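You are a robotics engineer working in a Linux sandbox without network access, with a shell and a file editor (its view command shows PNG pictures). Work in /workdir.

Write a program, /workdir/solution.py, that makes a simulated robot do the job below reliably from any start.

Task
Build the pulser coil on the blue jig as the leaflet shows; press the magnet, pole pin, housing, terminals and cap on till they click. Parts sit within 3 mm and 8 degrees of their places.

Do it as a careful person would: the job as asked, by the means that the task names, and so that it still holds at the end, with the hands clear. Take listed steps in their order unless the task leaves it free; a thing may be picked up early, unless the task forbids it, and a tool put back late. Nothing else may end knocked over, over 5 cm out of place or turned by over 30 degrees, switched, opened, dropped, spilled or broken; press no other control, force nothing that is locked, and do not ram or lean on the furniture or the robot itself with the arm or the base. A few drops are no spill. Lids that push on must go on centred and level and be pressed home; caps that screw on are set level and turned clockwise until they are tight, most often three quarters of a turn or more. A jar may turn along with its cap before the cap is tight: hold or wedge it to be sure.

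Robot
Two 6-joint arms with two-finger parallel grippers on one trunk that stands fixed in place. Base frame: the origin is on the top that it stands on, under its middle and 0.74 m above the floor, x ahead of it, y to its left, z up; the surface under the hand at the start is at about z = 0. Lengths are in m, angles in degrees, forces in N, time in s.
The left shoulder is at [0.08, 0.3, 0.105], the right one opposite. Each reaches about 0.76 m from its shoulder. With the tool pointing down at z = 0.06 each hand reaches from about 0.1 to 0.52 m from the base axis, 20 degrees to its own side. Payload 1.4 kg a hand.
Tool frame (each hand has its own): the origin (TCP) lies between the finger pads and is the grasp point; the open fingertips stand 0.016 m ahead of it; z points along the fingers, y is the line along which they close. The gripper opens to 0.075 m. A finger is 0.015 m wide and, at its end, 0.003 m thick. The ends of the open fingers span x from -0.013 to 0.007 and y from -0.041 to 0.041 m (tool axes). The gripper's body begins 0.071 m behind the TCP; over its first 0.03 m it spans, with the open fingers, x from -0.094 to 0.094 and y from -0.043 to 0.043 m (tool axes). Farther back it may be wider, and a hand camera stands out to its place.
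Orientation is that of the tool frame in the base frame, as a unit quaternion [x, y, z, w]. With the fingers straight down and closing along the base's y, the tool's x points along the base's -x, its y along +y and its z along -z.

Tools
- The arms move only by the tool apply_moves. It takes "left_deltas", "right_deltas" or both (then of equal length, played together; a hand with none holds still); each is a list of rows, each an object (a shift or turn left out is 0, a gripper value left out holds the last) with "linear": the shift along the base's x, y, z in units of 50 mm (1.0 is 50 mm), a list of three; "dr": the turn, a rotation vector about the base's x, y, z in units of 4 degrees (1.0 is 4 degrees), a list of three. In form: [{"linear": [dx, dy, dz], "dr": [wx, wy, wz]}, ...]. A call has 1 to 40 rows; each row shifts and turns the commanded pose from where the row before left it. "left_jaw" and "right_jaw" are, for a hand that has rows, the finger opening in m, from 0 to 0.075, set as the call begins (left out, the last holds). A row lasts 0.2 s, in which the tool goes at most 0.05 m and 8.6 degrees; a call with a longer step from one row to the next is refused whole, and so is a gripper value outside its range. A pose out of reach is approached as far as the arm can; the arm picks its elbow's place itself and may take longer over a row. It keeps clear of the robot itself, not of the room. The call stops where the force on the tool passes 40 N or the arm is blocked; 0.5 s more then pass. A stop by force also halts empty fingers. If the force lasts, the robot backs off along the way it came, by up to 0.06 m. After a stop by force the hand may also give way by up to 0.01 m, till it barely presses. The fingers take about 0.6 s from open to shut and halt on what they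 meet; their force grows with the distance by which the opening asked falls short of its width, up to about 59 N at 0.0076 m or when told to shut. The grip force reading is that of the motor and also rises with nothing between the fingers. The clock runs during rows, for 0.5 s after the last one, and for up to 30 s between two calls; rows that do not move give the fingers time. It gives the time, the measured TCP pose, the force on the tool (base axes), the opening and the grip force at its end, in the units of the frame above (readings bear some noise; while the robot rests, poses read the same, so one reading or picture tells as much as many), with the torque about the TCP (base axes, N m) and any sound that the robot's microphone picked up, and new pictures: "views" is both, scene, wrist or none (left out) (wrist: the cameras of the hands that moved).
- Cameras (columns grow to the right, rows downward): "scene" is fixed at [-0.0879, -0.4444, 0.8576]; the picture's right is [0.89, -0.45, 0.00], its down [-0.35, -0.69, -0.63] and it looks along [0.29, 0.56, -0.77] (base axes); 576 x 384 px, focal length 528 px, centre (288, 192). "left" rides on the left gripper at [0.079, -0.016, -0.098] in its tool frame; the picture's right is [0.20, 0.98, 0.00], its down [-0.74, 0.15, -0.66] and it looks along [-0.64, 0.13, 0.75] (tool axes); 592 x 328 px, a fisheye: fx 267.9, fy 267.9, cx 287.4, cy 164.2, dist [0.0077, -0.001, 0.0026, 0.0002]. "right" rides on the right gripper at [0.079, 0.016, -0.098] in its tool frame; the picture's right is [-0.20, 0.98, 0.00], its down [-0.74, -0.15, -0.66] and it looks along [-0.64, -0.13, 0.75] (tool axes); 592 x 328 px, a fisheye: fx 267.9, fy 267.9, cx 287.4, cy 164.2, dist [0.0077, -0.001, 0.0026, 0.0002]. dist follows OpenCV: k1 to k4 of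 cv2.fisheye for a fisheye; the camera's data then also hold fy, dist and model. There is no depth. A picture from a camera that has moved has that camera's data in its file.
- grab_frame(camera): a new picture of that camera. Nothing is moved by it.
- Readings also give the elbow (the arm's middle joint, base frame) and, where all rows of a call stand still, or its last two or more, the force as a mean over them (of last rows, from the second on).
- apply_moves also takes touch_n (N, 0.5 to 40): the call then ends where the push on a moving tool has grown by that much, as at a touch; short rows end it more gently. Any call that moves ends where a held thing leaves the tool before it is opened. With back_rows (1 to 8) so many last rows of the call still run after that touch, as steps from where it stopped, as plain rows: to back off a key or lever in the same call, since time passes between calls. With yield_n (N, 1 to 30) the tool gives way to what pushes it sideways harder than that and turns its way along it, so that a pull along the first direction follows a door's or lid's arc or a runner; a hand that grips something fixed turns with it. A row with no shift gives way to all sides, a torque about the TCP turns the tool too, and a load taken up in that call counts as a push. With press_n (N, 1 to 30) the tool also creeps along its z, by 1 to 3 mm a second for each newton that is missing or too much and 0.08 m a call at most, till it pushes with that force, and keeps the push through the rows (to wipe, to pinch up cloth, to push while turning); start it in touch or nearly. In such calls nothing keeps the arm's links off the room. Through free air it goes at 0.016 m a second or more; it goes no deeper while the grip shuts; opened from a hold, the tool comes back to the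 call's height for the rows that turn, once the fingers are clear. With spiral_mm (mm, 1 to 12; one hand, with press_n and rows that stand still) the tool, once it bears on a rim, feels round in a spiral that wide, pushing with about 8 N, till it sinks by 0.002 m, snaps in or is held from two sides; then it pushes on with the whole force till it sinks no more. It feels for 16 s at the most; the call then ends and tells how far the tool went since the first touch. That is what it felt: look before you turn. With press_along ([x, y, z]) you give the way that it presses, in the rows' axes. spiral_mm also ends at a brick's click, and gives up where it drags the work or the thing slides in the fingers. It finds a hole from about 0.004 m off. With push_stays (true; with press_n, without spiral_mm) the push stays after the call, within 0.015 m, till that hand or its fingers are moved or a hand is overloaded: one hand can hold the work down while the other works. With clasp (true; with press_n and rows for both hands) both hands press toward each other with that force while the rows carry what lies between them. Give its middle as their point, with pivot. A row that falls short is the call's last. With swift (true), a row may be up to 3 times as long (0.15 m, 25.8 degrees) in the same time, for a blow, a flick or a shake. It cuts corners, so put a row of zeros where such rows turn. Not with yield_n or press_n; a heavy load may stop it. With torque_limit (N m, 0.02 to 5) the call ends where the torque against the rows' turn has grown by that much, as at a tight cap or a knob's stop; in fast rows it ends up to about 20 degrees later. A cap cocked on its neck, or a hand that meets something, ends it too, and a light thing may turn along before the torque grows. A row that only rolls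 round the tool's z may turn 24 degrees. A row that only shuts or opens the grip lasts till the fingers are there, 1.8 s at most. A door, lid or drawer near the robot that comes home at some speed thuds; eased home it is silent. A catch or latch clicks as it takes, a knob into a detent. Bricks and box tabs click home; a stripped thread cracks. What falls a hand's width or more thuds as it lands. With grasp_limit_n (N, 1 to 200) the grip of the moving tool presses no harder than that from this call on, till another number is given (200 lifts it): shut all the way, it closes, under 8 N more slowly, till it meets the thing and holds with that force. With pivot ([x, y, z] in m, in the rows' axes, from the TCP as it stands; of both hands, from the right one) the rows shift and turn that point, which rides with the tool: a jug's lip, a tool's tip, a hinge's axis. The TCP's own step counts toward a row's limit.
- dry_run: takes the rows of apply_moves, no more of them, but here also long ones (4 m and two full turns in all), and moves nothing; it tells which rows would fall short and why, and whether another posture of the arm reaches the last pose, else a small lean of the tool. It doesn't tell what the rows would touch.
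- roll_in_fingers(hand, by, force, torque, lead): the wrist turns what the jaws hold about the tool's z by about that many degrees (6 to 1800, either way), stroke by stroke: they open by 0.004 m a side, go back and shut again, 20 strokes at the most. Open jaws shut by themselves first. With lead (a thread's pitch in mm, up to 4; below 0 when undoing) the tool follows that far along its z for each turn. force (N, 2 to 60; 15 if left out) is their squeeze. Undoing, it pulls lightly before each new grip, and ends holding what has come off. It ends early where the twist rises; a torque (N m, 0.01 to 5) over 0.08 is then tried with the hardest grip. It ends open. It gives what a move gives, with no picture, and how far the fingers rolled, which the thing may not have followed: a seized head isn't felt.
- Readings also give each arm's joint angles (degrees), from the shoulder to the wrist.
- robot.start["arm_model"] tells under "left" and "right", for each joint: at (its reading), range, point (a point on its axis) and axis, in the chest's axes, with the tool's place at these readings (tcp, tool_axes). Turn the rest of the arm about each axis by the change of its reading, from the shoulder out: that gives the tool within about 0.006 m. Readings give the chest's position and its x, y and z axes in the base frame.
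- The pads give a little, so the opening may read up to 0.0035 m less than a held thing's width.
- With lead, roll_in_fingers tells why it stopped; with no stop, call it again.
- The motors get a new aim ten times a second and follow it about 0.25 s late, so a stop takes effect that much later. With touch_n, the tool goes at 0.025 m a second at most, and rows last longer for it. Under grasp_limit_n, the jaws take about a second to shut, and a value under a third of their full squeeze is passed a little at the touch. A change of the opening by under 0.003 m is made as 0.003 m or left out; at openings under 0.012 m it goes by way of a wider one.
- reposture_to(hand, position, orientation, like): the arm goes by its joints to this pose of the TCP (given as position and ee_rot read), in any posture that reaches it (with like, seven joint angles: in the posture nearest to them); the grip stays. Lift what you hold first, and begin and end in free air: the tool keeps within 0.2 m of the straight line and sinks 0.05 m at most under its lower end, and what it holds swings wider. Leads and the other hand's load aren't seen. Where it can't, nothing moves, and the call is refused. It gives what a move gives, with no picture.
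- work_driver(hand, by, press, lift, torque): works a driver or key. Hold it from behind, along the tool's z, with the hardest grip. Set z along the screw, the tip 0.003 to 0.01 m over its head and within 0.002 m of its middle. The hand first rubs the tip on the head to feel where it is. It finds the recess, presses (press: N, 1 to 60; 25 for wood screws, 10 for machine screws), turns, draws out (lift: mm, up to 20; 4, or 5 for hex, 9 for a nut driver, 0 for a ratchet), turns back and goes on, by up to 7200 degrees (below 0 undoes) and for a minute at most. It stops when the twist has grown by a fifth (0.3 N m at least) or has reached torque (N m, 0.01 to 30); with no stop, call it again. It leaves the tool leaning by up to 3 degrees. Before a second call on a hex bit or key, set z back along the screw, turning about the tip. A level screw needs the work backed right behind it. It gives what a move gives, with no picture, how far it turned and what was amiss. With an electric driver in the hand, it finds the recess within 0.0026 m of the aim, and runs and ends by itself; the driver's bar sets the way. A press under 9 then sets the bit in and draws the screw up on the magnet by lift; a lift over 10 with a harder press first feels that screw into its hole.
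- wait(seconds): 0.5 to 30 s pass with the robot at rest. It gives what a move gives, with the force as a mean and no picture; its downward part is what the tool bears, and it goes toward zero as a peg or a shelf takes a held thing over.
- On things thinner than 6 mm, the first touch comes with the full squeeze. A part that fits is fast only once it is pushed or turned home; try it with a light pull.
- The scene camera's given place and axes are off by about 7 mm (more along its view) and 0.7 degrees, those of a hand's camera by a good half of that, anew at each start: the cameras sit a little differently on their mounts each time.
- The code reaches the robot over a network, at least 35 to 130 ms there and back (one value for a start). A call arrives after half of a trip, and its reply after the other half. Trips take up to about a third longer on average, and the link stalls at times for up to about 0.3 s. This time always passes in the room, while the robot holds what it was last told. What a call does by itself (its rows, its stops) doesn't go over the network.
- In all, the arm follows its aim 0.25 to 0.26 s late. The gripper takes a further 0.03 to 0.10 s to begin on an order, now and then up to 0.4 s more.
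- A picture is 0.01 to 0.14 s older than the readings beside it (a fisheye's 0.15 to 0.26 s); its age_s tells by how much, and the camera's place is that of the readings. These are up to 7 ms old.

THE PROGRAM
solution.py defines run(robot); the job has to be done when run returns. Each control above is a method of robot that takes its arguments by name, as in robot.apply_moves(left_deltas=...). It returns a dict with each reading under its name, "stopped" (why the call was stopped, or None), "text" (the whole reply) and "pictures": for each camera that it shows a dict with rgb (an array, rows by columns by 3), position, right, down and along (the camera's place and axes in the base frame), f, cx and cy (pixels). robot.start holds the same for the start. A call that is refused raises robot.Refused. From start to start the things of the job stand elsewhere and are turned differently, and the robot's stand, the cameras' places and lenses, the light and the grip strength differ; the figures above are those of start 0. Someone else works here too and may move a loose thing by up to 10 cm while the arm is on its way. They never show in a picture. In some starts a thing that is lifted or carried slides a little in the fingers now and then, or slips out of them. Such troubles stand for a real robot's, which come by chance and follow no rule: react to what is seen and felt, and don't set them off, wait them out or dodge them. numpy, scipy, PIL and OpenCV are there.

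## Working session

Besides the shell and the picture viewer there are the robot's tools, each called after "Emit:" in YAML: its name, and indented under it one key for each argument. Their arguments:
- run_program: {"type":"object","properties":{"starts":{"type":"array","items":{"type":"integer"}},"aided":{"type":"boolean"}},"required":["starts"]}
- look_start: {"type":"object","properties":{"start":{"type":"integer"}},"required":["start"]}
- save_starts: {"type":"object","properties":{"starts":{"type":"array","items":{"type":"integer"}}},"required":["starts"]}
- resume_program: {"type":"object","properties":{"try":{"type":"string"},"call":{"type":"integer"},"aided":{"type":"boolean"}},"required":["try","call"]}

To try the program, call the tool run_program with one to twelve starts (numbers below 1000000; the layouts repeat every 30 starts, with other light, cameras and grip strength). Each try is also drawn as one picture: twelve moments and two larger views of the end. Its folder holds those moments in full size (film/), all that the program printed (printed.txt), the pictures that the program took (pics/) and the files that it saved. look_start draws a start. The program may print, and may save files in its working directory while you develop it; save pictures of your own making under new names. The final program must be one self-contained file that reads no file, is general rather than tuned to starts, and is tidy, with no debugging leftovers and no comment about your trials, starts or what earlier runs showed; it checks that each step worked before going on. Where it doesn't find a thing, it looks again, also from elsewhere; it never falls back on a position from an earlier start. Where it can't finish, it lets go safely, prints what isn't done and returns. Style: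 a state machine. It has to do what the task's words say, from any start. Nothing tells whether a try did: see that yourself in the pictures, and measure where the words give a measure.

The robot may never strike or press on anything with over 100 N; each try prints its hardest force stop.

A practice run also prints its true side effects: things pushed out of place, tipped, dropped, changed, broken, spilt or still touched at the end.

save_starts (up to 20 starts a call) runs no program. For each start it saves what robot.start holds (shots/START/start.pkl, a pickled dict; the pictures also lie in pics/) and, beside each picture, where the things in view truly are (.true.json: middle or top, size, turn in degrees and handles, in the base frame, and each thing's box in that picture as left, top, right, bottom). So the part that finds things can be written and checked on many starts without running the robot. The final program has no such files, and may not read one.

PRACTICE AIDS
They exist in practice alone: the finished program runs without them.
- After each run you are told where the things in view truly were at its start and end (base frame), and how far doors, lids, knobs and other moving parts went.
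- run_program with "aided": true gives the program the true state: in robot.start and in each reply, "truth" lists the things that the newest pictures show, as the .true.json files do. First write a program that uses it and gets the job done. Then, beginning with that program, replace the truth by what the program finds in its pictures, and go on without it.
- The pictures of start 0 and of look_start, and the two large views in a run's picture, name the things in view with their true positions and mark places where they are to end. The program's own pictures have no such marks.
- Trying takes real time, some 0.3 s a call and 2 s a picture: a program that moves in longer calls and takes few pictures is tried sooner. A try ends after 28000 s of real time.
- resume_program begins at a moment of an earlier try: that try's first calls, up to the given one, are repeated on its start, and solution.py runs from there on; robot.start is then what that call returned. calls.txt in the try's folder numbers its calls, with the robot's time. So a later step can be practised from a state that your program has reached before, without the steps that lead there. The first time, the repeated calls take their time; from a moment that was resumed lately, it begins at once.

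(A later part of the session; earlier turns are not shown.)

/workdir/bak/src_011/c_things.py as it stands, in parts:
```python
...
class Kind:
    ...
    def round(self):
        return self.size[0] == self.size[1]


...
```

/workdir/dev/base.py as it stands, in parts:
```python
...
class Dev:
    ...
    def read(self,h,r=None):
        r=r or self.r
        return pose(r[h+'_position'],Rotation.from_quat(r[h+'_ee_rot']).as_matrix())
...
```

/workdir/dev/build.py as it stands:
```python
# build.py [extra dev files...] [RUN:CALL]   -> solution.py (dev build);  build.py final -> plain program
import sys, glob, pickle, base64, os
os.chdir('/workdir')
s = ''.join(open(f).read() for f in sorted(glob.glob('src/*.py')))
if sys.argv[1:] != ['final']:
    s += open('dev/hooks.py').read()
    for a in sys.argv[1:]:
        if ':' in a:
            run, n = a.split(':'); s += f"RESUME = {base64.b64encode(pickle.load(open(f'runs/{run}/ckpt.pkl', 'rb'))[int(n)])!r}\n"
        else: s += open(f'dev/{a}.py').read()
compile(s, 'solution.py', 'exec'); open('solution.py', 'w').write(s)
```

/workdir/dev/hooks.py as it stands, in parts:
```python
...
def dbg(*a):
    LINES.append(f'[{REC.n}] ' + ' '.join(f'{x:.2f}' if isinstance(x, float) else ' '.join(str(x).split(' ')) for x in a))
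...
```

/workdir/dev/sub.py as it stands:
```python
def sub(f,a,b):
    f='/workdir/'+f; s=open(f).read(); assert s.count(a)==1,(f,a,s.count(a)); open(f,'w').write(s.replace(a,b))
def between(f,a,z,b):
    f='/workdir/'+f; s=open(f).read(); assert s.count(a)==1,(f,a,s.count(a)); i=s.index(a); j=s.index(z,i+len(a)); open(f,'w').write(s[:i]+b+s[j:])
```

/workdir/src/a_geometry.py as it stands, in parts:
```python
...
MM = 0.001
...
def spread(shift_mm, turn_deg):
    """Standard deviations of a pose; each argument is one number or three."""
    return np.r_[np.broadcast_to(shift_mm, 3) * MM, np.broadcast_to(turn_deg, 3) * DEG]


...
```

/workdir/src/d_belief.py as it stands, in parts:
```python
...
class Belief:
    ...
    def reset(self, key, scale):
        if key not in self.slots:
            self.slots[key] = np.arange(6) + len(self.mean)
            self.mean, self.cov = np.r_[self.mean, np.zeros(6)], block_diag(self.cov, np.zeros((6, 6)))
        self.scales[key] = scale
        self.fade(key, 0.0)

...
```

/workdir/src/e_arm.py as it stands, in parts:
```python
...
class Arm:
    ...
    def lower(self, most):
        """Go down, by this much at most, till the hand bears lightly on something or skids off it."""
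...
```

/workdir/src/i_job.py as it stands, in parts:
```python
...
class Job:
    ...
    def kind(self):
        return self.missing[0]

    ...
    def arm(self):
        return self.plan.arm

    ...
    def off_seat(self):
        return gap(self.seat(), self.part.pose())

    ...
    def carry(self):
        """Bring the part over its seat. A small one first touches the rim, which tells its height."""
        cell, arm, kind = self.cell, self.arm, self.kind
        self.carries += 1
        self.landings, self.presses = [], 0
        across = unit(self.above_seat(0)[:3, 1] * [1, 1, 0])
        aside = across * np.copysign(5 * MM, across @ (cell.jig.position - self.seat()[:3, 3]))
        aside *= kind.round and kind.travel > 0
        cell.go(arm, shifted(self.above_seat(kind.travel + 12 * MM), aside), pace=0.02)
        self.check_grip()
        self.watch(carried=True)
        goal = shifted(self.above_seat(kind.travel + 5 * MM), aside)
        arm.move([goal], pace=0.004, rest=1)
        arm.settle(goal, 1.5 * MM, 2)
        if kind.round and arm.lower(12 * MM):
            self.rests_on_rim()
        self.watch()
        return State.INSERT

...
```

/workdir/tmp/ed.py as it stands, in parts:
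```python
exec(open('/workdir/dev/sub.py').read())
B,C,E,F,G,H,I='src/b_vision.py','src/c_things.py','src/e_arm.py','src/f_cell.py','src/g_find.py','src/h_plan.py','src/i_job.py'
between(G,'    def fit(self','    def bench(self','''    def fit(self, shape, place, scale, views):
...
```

View /workdir/tmp/o.png

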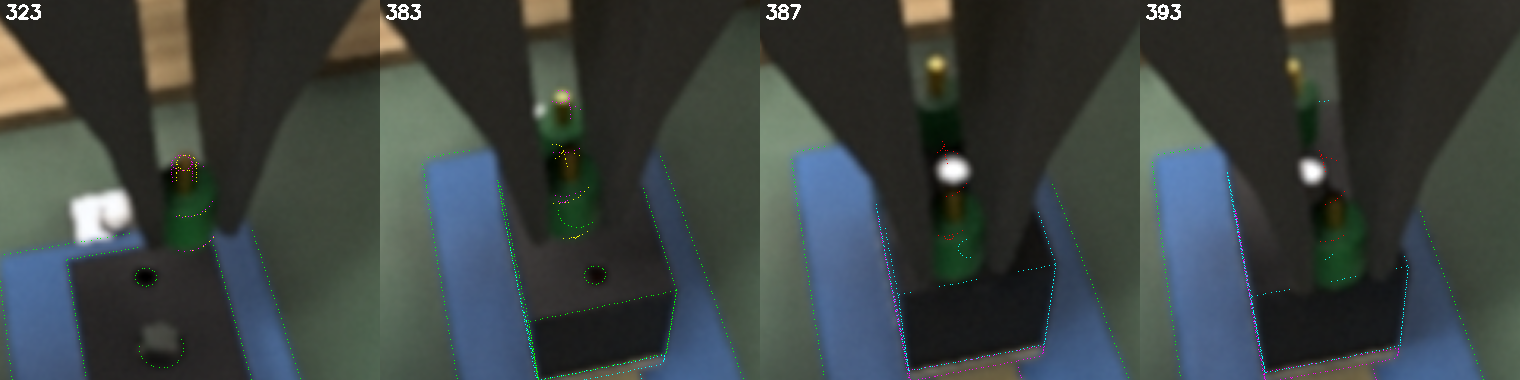

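```bash
cd /workdir && dev/slides 019 022 023 028 030 | cut -c1-165
```

```text
019_start105 [94] l see bracket ok sc 0.50 sh 0.86 su 19 [ 0.2 -0.5 -5.4 -0.7 0.3 0. ] at [ 2.5 3. 36.8] tilt 0.6 true [ 2. 1. 37.] 1
019_start110 [593] r see terminal ok sc 0.51 sh 0.46 su 1 [-0.2 0.4 -1. 0.3 3.7 0. ] at [ 7.5 -11.1 76. ] tilt 0.6 true [ 7. -10. 75.] 178
019_start91 [142] r see magnet ok sc 0.78 sh 0.31 su 10 [ 3.5 2.3 -1. -3.2 4.2 -0.1] at [ 4.2 -0.2 51.2] tilt 1.5 true [ 5. -1. 51.] 0
022_start121 [426] l see cap ok sc 0.89 sh 0.34 su 2 [ 1.3 -6.4 -5.3 -3.3 1.6 -0. ] at [-1.3 2.7 75.9] tilt 0.3 true [-2. 1. 76.] 4
022_start128 [354] r see terminal ok sc 0.51 sh 0.44 su 9 [-0.2 0.8 3.6 -0.2 0.7 -0. ] at [-4.4 17.7 80.5] tilt 0.3 true [-4. 14. 87.] 1
023_start125 [143] l see magnet ok sc 0.71 sh 0.46 su 2 [ 2.9 -3.6 -6.3 5. -3.5 -0.1] at [-1.6 0.7 43.9] tilt 0.9 true [ 0. 0. 42.] 179
023_start136 [414] l see terminal ok sc 0.55 sh 0.44 su 6 [ 0.6 -4.2 -2.4 2.6 -0.5 -0. ] at [ -4.8 -15.9 76.9] tilt 0.7 true [ -5. -17. 77.] 0
023_start140 [500] l see terminal ok sc 0.60 sh 0.41 su 1 [ 0.2 -0.3 -2.7 1.5 0.1 -0. ] at [ -2.9 -12. 82.4] tilt 1.1 true [ -2. -12. 81.] 179
028_start185 [136] l see magnet ok sc 0.72 sh 0.38 su 2 [ 2.5 -3.3 -2.7 5.5 -1.3 0. ] at [-3.9 0.8 45.1] tilt 0.3 true [-2. -2. 42.] 180
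028_start185 [181] l see pole pin out of view
030_start184 [119] l see bracket ok sc 0.47 sh 0.90 su 28 [-1.4 1.5 1.3 0.1 -0.3 -0.1] at [ 3. 4.1 46.3] tilt 0.4 true [ 4. 4. 46.] 2
030_start184 [225] l see pole pin ok sc 0.50 sh 0.38 su 9 [-2. 3. 5. 7.6 -4.4 -0.1] at [-1.3 -0.3 56.3] tilt 1.3 true [-1. 3. 59.] 1
030_start200 [446] r see terminal ok sc 0.56 sh 0.42 su 1 [-0.1 -0.1 -1.6 1.7 3.5 0. ] at [ 7.3 -12.8 78.2] tilt 0.6 true [ 7. -12. 77.] 178
030_start200 [519] l see terminal ok sc 0.63 sh 0.45 su 2 [-0.4 -0.6 -2. -0.9 0.6 -0. ] at [ -3.1 -13.1 78.4] tilt 0.8 true [ -2. -13. 76.] 3
030_start200 [577] r see cap ok sc 0.74 sh 0.41 su 11 [ 0.5 4.8 0.2 -2.4 -2.9 0.1] at [ 2.4 0.7 75.2] tilt 0.8 true [ 2. 1. 76.] 0
030_start203 [93] r see bracket ok sc 0.48 sh 0.90 su 6 [-1.5 -0.3 -0.1 0.4 -1.3 0.4] at [-1.7 1.2 42. ] tilt 1.2 true [-1. 2. 41.] 2
030_start203 [383] r see terminal ok sc 0.35 sh 0.29 su 6 [ 0.3 2.6 -3.6 -1.7 -8.4 0.1] at [ -6.8 -15.7 80.9] tilt 0.3 true [ -6. -15. 81.] 2
030_start203 [446] r see terminal ok sc 0.66 sh 0.42 su 3 [ 0.5 -0.8 -0.6 2.3 4.2 0. ] at [ 9.3 -14.3 81.3] tilt 0.7 true [ 10. -13. 81.] 179
030_start204 [93] l see bracket ok sc 0.54 sh 0.86 su 10 [ 0.2 0.1 -3.8 -0.7 0.2 -0.1] at [-1. -0.3 39.7] tilt 0.7 true [-1. -0. 40.] 0
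030_start204 [527] l see cap ok sc 0.81 sh 0.46 su 1 [ 0.4 -0.8 -0.5 2.7 1.1 0. ] at [ 5.7 0.7 75.2] tilt 0.9 true [ 6. 3. 76.] 180
030_start204 [698] l see cap ok sc 0.85 sh 0.34 su 1 [ 0.9 -3.9 -5.7 2.6 -0. -0. ] at [-8.1 2.3 78.9] tilt 0.7 true [-8. 2. 79.] 179
030_start204 [861] l see cap ok sc 0.87 sh 0.31 su 1 [ 0.8 -3.8 -5.2 2.8 -1.1 -0. ] at [ 1.1 0.7 83.2] tilt 0.3 true [ 1. -0. 83.] 180
030_start207 [484] r see cap ok sc 0.79 sh 0.32 su 2 [ 1. 3.8 -4.7 -9. 4. 0. ] at [ 8.2 0.8 76.8] tilt 0.3 true [ 8. 2. 78.] 3
030_start224 [541] r see cap ok sc 0.69 sh 0.34 su 3 [ 1.1 4.4 -5. -10.3 1. 0. ] at [-2.8 0. 75.2] tilt 0.6 true [-3. -0. 75.] 3
372 carries
```

```bash
cd /workdir && sed -n '/^class Match/,$p' src/b_vision.py | head -70; sed -n 1,55p src/d_belief.py; python3 - <<'E'
import re,glob,numpy as np
def P(l):
    m=re.search(r'(ok|NO) sc ([\d.]+) sh ([\d.]+) su (\d+).* at \[([^]]*)\].* true \[([^]]*)\]',l)
    return m and (m[1],float(m[2]),float(m[3]),int(m[4]),(np.array(m[5].split(),float)-np.array(m[6].split(),float)).round().astype(int).tolist())
for f in sorted(glob.glob('runs/02[2389]*/dbg.txt')+glob.glob('runs/030*/dbg.txt')):
    S=None
    for l in open(f):
        if m:=re.search(r'== (\w+) (.*) cpu',l):
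            if S and len(S)==3 and all(S):
                if S[1][1]-S[0][1]>.07 or S[2][0]=='NO' or max(map(abs,S[2][4]))>2: print(f.split('/')[1][-3:],l.split()[0],k[:4],*S)
            k=m[2]; S=[] if m[1]=='CARRY' else None
        elif S is not None and f'see {k}' in l: S.append(P(l))
E
```

```text
class Match:
    """A shape fitted to a picture."""

    place: np.ndarray
    certainty: np.ndarray  # information matrix, in units of the expected spread
    score: float  # share of the visible outline that lies on edges
    share: float  # share of the outline that is visible
    surprise: float  # squared distance from the expected place, in standard deviations

    @property
    def merit(self):
        return self.score - 0.002 * self.surprise


def refine(view, shape, expected, ways, start, blockers, reaches=(2, 1.4, 1, 0.8, 0.8)):
    """Pull a shape's outline onto the nearest edges. The rows of ways span its expected spread."""
    place = start
    for reach in reaches:
        outline = Outline(view, shape, place, blockers)
        if len(outline.at) < 5:
            return None
        offset, power = outline.nearest_edges(reach)
        rates = outline.rates(place, ways)
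        off = np.linalg.solve(ways.T, gap(expected, place))
        crisp = power ** 2 / (power ** 2 + 25)
        step = np.zeros(6)
        for scale in (1.0, 0.8, 0.7):
            agree = crisp / (1 + ((offset - rates @ step) / (scale * reach)) ** 2) ** 1.5
            weight = agree * np.minimum(outline.length / 6, 1.5) / 0.35 ** 2
            certainty = rates.T @ (rates * weight[:, None])
            step = np.linalg.solve(certainty + np.eye(6), rates.T @ (weight * offset) - off)
        place = shifted(place, step @ ways)
    score = outline.length @ agree / outline.length.sum()
    return Match(place, certainty, score, outline.share, ((off + step) ** 2).sum())


def match(view, shape, expected, ways, blockers):
    """Find a shape near where it is expected: slide some likely outlines over the picture and
    refine the best of them. None if it isn't in view."""
    outline = Outline(view, shape, expected, blockers)
    if len(outline.at) < 5:
        return None
    middle = outline.points.mean((0, 1))
    spot = view.pixels(apply(expected, middle))
    slide = np.array([view.pixels(apply(shifted(expected, way * 1e-4), middle)) - spot for way in ways]) * 1e4
    undo = np.linalg.pinv(slide)
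    reach = np.clip(3 * norm(slide.T).max(), 3, 50)
    steps = np.linspace(-reach, reach, 2 * int(min(reach, 8 + reach / 3)) + 1)
    shifts = np.array(list(product(steps, steps)))
    shifts = shifts[norm(shifts) <= reach]

    # The other ways change the outline's form; those that matter are tried in steps.
    reform = np.eye(6) - slide @ undo
    _, sizes, mixes = np.linalg.svd(outline.rates(expected, reform @ ways), full_matrices=False)
    counts = np.minimum(sizes[:3] / np.sqrt(len(outline.at)), (3, 1, 1)).astype(int)
    starts = []
    for amounts in product(*(np.arange(-n, n + 1) * 2 / (n + 0.5) for n in counts)):
        mix = np.array(amounts) @ mixes[:3] @ reform
        outline = Outline(view, shape, shifted(expected, mix @ ways), blockers)
        if len(outline.at) >= 5:
            offs = mix + shifts @ undo
            scores = outline.sweep(shifts) - 0.002 * (offs ** 2).sum(1)
            starts.append((scores.max(), shifted(expected, offs[scores.argmax()] @ ways)))
    starts = [start for _, start in sorted(starts, key=lambda s: -s[0])[:3]]
    reaches = (3, 2.4) * (len(starts) > 1) + (1.8, 1.4, 1, 0.8, 0.8)
    found = [refine(view, shape, expected, ways, start, blockers, reaches) for start in starts]
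    found.append(refine(view, shape, expected, ways, expected, blockers))
    return max(filter(None, found), key=lambda m: m.merit, default=None)


# ------------------------------------------------------------------- where things truly are

class Belief:
    """A Kalman filter over named groups of six small unknowns."""

    def __init__(self):
        self.slots, self.scales = {}, {}
        self.mean, self.cov = np.zeros(0), np.zeros((0, 0))

    def __getitem__(self, key):
        return self.mean[self.slots[key]]

    def state(self):
        return self.mean.copy(), self.cov.copy()

    def restore(self, state):
        self.mean, self.cov = (each.copy() for each in state)

    def reset(self, key, scale):
        if key not in self.slots:
            self.slots[key] = np.arange(6) + len(self.mean)
            self.mean, self.cov = np.r_[self.mean, np.zeros(6)], block_diag(self.cov, np.zeros((6, 6)))
        self.scales[key] = scale
        self.fade(key, 0.0)

    def fade(self, key, keep):
        """Forget part of what is known of a group."""
        slot, keep = self.slots[key], np.broadcast_to(keep, 6)
        self.mean[slot] *= keep
        self.cov[slot] *= keep[:, None]
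        self.cov[:, slot] *= keep
        self.loosen(key, self.scales[key] * np.sqrt(1 - keep ** 2))

    def loosen(self, key, scale):
        self.cov[self.slots[key], self.slots[key]] += scale ** 2

    def rates(self, where, keys):
        """How the pose where() changes with the unknowns of these groups."""
        now, rates = where(), np.zeros((6, len(self.mean)))
        for index in np.concatenate([self.slots[key] for key in set(keys)]):
            self.mean[index] += 1e-6
            rates[:, index] = gap(now, where()) * 1e6
            self.mean[index] -= 1e-6
        return rates

    def correct(self, rates, before, after, change):
        """Take in that a quantity with these rates went from covariance before to after."""
        gain = np.linalg.solve(before, rates @ self.cov).T
        self.mean += gain @ change
        self.cov -= gain @ (before - after) @ gain.T
        self.cov = (self.cov + self.cov.T) / 2

    def measure(self, rates, error, scale):
        before = rates @ self.cov @ rates.T + np.diag(np.square(scale))
        self.correct(rates, before, 0 * before, error)
123 [532] cap ('ok', 0.81, 0.34, 1, [0, 0, 0]) ('ok', 0.89, 0.29, 2, [0, 0, 0]) ('ok', 0.85, 0.31, 0, [0, 0, 0])
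133 [533] cap ('ok', 0.67, 0.29, 1, [1, -1, 0]) ('ok', 0.78, 0.31, 2, [0, -1, 0]) ('ok', 0.81, 0.26, 1, [1, -1, 0])
125 [217] pole ('ok', 0.44, 0.62, 3, [-3, 3, 0]) ('ok', 0.44, 0.62, 1, [-3, 3, 0]) ('ok', 0.48, 0.51, 5, [-3, 5, 0])
140 [588] term ('ok', 0.54, 0.77, 1, [-2, 0, 1]) ('ok', 0.66, 0.72, 0, [-2, -1, 1]) ('ok', 0.75, 0.71, 0, [-2, -2, 0])
167 [644] term ('ok', 0.32, 0.44, 0, [-1, -1, 0]) ('ok', 0.3, 0.41, 0, [-1, -1, 0]) ('NO', 0.38, 0.44, 0, [-1, -1, 0])
178 [496] term ('ok', 0.44, 0.44, 4, [1, 0, 0]) ('ok', 0.47, 0.45, 1, [1, 0, 0]) ('NO', 0.36, 0.45, 0, [1, -1, 0])
178 [561] term ('ok', 0.51, 0.49, 3, [0, -2, 1]) ('ok', 0.5, 0.47, 1, [0, -1, 0]) ('NO', 0.38, 0.47, 1, [0, -1, 0])
185 [625] pole ('ok', 0.52, 0.35, 1, [-3, 0, 2]) ('ok', 0.52, 0.35, 1, [-3, 0, 2]) ('ok', 0.48, 0.33, 1, [-3, 0, 1])
185 [992] cap ('ok', 0.56, 0.38, 2, [1, -2, 1]) ('ok', 0.64, 0.35, 1, [0, -1, 0]) ('ok', 0.74, 0.26, 2, [0, -2, 0])
186 [439] term ('ok', 0.48, 0.44, 3, [0, 1, 0]) ('ok', 0.48, 0.44, 1, [0, 0, 0]) ('NO', 0.37, 0.38, 1, [0, 1, 0])
195 [208] pole ('ok', 0.44, 0.31, 1, [-2, 0, 1]) ('ok', 0.52, 0.34, 3, [-2, 0, 2]) ('ok', 0.57, 0.31, 1, [-1, -1, 0])
195 [596] term ('ok', 0.43, 0.44, 1, [0, -3, 1]) ('ok', 0.37, 0.46, 1, [0, -4, 2]) ('NO', 0.34, 0.44, 1, [0, -1, 0])
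201 [361] term ('ok', 0.4, 0.44, 3, [-1, 2, 2]) ('ok', 0.39, 0.44, 2, [-1, 2, 1]) ('NO', 0.28, 0.41, 0, [-1, 1, 0])
209 [282] pole ('ok', 0.52, 0.33, 0, [-1, -1, 0]) ('ok', 0.66, 0.38, 2, [-1, -1, 1]) ('ok', 0.63, 0.35, 3, [-1, -2, 0])
184 [179] magn ('ok', 0.38, 0.37, 1, [-1, -4, -5]) ('ok', 0.6, 0.38, 12, [-2, -1, 1]) ('ok', 0.68, 0.21, 1, [-2, -2, 0])
184 [230] pole ('ok', 0.5, 0.38, 9, [0, -3, -3]) ('ok', 0.44, 0.58, 12, [-2, -2, -12]) ('ok', 0.66, 0.37, 6, [-1, -3, -1])
203 [190] pole ('ok', 0.51, 0.2, 1, [-2, 0, 2]) ('ok', 0.48, 0.27, 1, [-2, 0, 2]) ('NO', 0.17, 0.21, 0, [-2, 0, 1])
203 [387] term ('ok', 0.35, 0.29, 6, [-1, -1, 0]) ('ok', 0.49, 0.33, 8, [0, 4, 6]) ('NO', 0.23, 0.29, 2, [0, 8, 0])
206 [614] term ('ok', 0.38, 0.56, 1, [0, -2, 0]) ('ok', 0.38, 0.56, 1, [0, -2, 0]) ('NO', 0.39, 0.6, 1, [0, -1, 0])
```

```bash
cd /workdir && python3 - <<'E'
import re,glob,numpy as np
TR={'magnet':5,'pole pin':0,'bobbin':22,'terminal':7,'cap':4}; D={k:[] for k in TR}
for f in sorted(glob.glob('runs/019*/dbg.txt')+glob.glob('runs/02[2389]*/dbg.txt')+glob.glob('runs/030*/dbg.txt')):
    L=open(f).read().split('\n'); st=''
    for i,l in enumerate(L):
        if m:=re.search(r'== (\w+) (.*) cpu',l): st,k=m[1],m[2]
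        if st=='CARRY' and 'lowered' in l:
            v=np.array(re.search(r'off \[([^]]*)\]',l)[1].split(),float); d=v[2]-TR[k]; D[k].append(d)
            if abs(d)>3:
                n=[x for x in L[i:i+4] if f'see {k}' in x]
                print(f.split('/')[1][-3:],l.split()[0],k,v[:3],re.search(r'F \[[^]]*\]',l)[0],n and re.sub(r' +',' ',re.sub(r' sh.*\] +at',' at',n[0]))[8:])
for k in D: print(k,len(D[k]),np.mean(D[k]).round(1),np.std(D[k]).round(1))
E
```

```text
109 [187] pole pin [-0.5 -0.2  3.6] F [1.2 0.  6.8] see pole pin ok sc 0.79 at [-0.7 0.7 46. ] tilt 0.9 true [ 0. 1. 47.] 1
128 [358] terminal [-5.7 -1.3  1.3] F [-1.  -0.5  2.7] see terminal ok sc 0.56 at [-5.7 12. 64.8] tilt 0.6 true [-6. 11. 66.] 1
185 [141] magnet [-3.6 -2.6  8.5] F [ 0.9 -0.9  4.1] see magnet ok sc 0.60 at [-2.8 -2.4 33.6] tilt 2.5 true [-2. -3. 33.] 179
194 [136] terminal [ 3.7 -3.6 10.5] F [0.3 0.1 3.2] see terminal ok sc 0.60 at [ 3.2 10.7 66.3] tilt 1.0 true [ 3. 11. 66.] 1
200 [524] terminal [-1.7  4.4 10.2] F [-0.4 -0.7  2.4] see terminal ok sc 0.63 at [ -1.3 -11.3 66.2] tilt 0.3 true [ -1. -11. 66.] 2
203 [386] terminal [-5.3 -0.3 13.6] F [-0.2  0.6  5.9] see terminal NO sc 0.23 at [ -4.8 -12.1 66.2] tilt 0.6 true [ -5. -20. 66.] 1
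203 [542] terminal [ 0.1  4.8 10.7] F [-0.8 -0.5  2.4] see terminal ok sc 0.64 at [ 0.6 -10.9 66.2] tilt 0.9 true [ 1. -11. 66.] 2
207 [236] bobbin [-3.4 -3.5 25.1] F [ 0.7 -0.5  4.1] see bobbin ok sc 0.60 at [-3.1 -5.1 65.4] tilt 2.1 true [-1. -5. 65.] 1
magnet 50 0.7 0.8
pole pin 52 1.1 1.2
bobbin 44 1.3 0.8
terminal 89 1.1 1.3
cap 41 0.2 1.0
```

```bash
cd /workdir && python3 - <<'E'
exec(open('dev/sub.py').read())
sub('src/i_job.py','''        if kind.round and arm.lower(12 * MM):
''','''        if kind.round and arm.lower(14 * MM):
            if abs(self.off_seat()[2] - kind.travel - MM) > 4 * MM:  # it isn't held as it seemed to be
                cell.belief.reset(self.part, spread((1.5, 0.3, 4), (0.7, 2, 0.7)))
''')
E
python3 dev/build.py aid && timeout 550 python3 dev/fake.py 011_start33 2>&1 | tail -5; python3 dev/build.py; cp -r src bak/src_032
```

```text
The coil is built.
```

```bash
cd /workdir && ls && wc -l src/* solution.py
```

```text
bak
dev
pics
runs
shots
solution.py
src
start0
tmp
   164 src/a_geometry.py
   327 src/b_vision.py
   138 src/c_things.py
   109 src/d_belief.py
   215 src/e_arm.py
   170 src/f_cell.py
   320 src/g_find.py
   180 src/h_plan.py
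   494 src/i_job.py
  2252 solution.py
  4369 total
```

```bash
cd /workdir && cat dev/build.py && ls dev bak | head -100
```

```text
# build.py [extra dev files...] [RUN:CALL]   -> solution.py (dev build);  build.py final -> plain program
import sys, glob, pickle, base64, os
os.chdir('/workdir')
s = ''.join(open(f).read() for f in sorted(glob.glob('src/*.py')))
if sys.argv[1:] != ['final']:
    s += open('dev/hooks.py').read()
    for a in sys.argv[1:]:
        if ':' in a:
            run, n = a.split(':'); s += f"RESUME = {base64.b64encode(pickle.load(open(f'runs/{run}/ckpt.pkl', 'rb'))[int(n)])!r}\n"
        else: s += open(f'dev/{a}.py').read()
compile(s, 'solution.py', 'exec'); open('solution.py', 'w').write(s)
bak:
src_011
src_015
src_018
src_019
src_021
src_026
src_028
src_030
src_031
src_032
src_1024

dev:
aid.py
base.py
build.py
c
cam.py
ck.py
d
data.py
e1.py
e2.py
e3.py
fake.py
fit.py
hooks.py
land
pe.py
pics
q
r
replay.py
rl.py
s
show.py
slides
sub.py
tr
u2.py
ut.py
x.py
zoom
```

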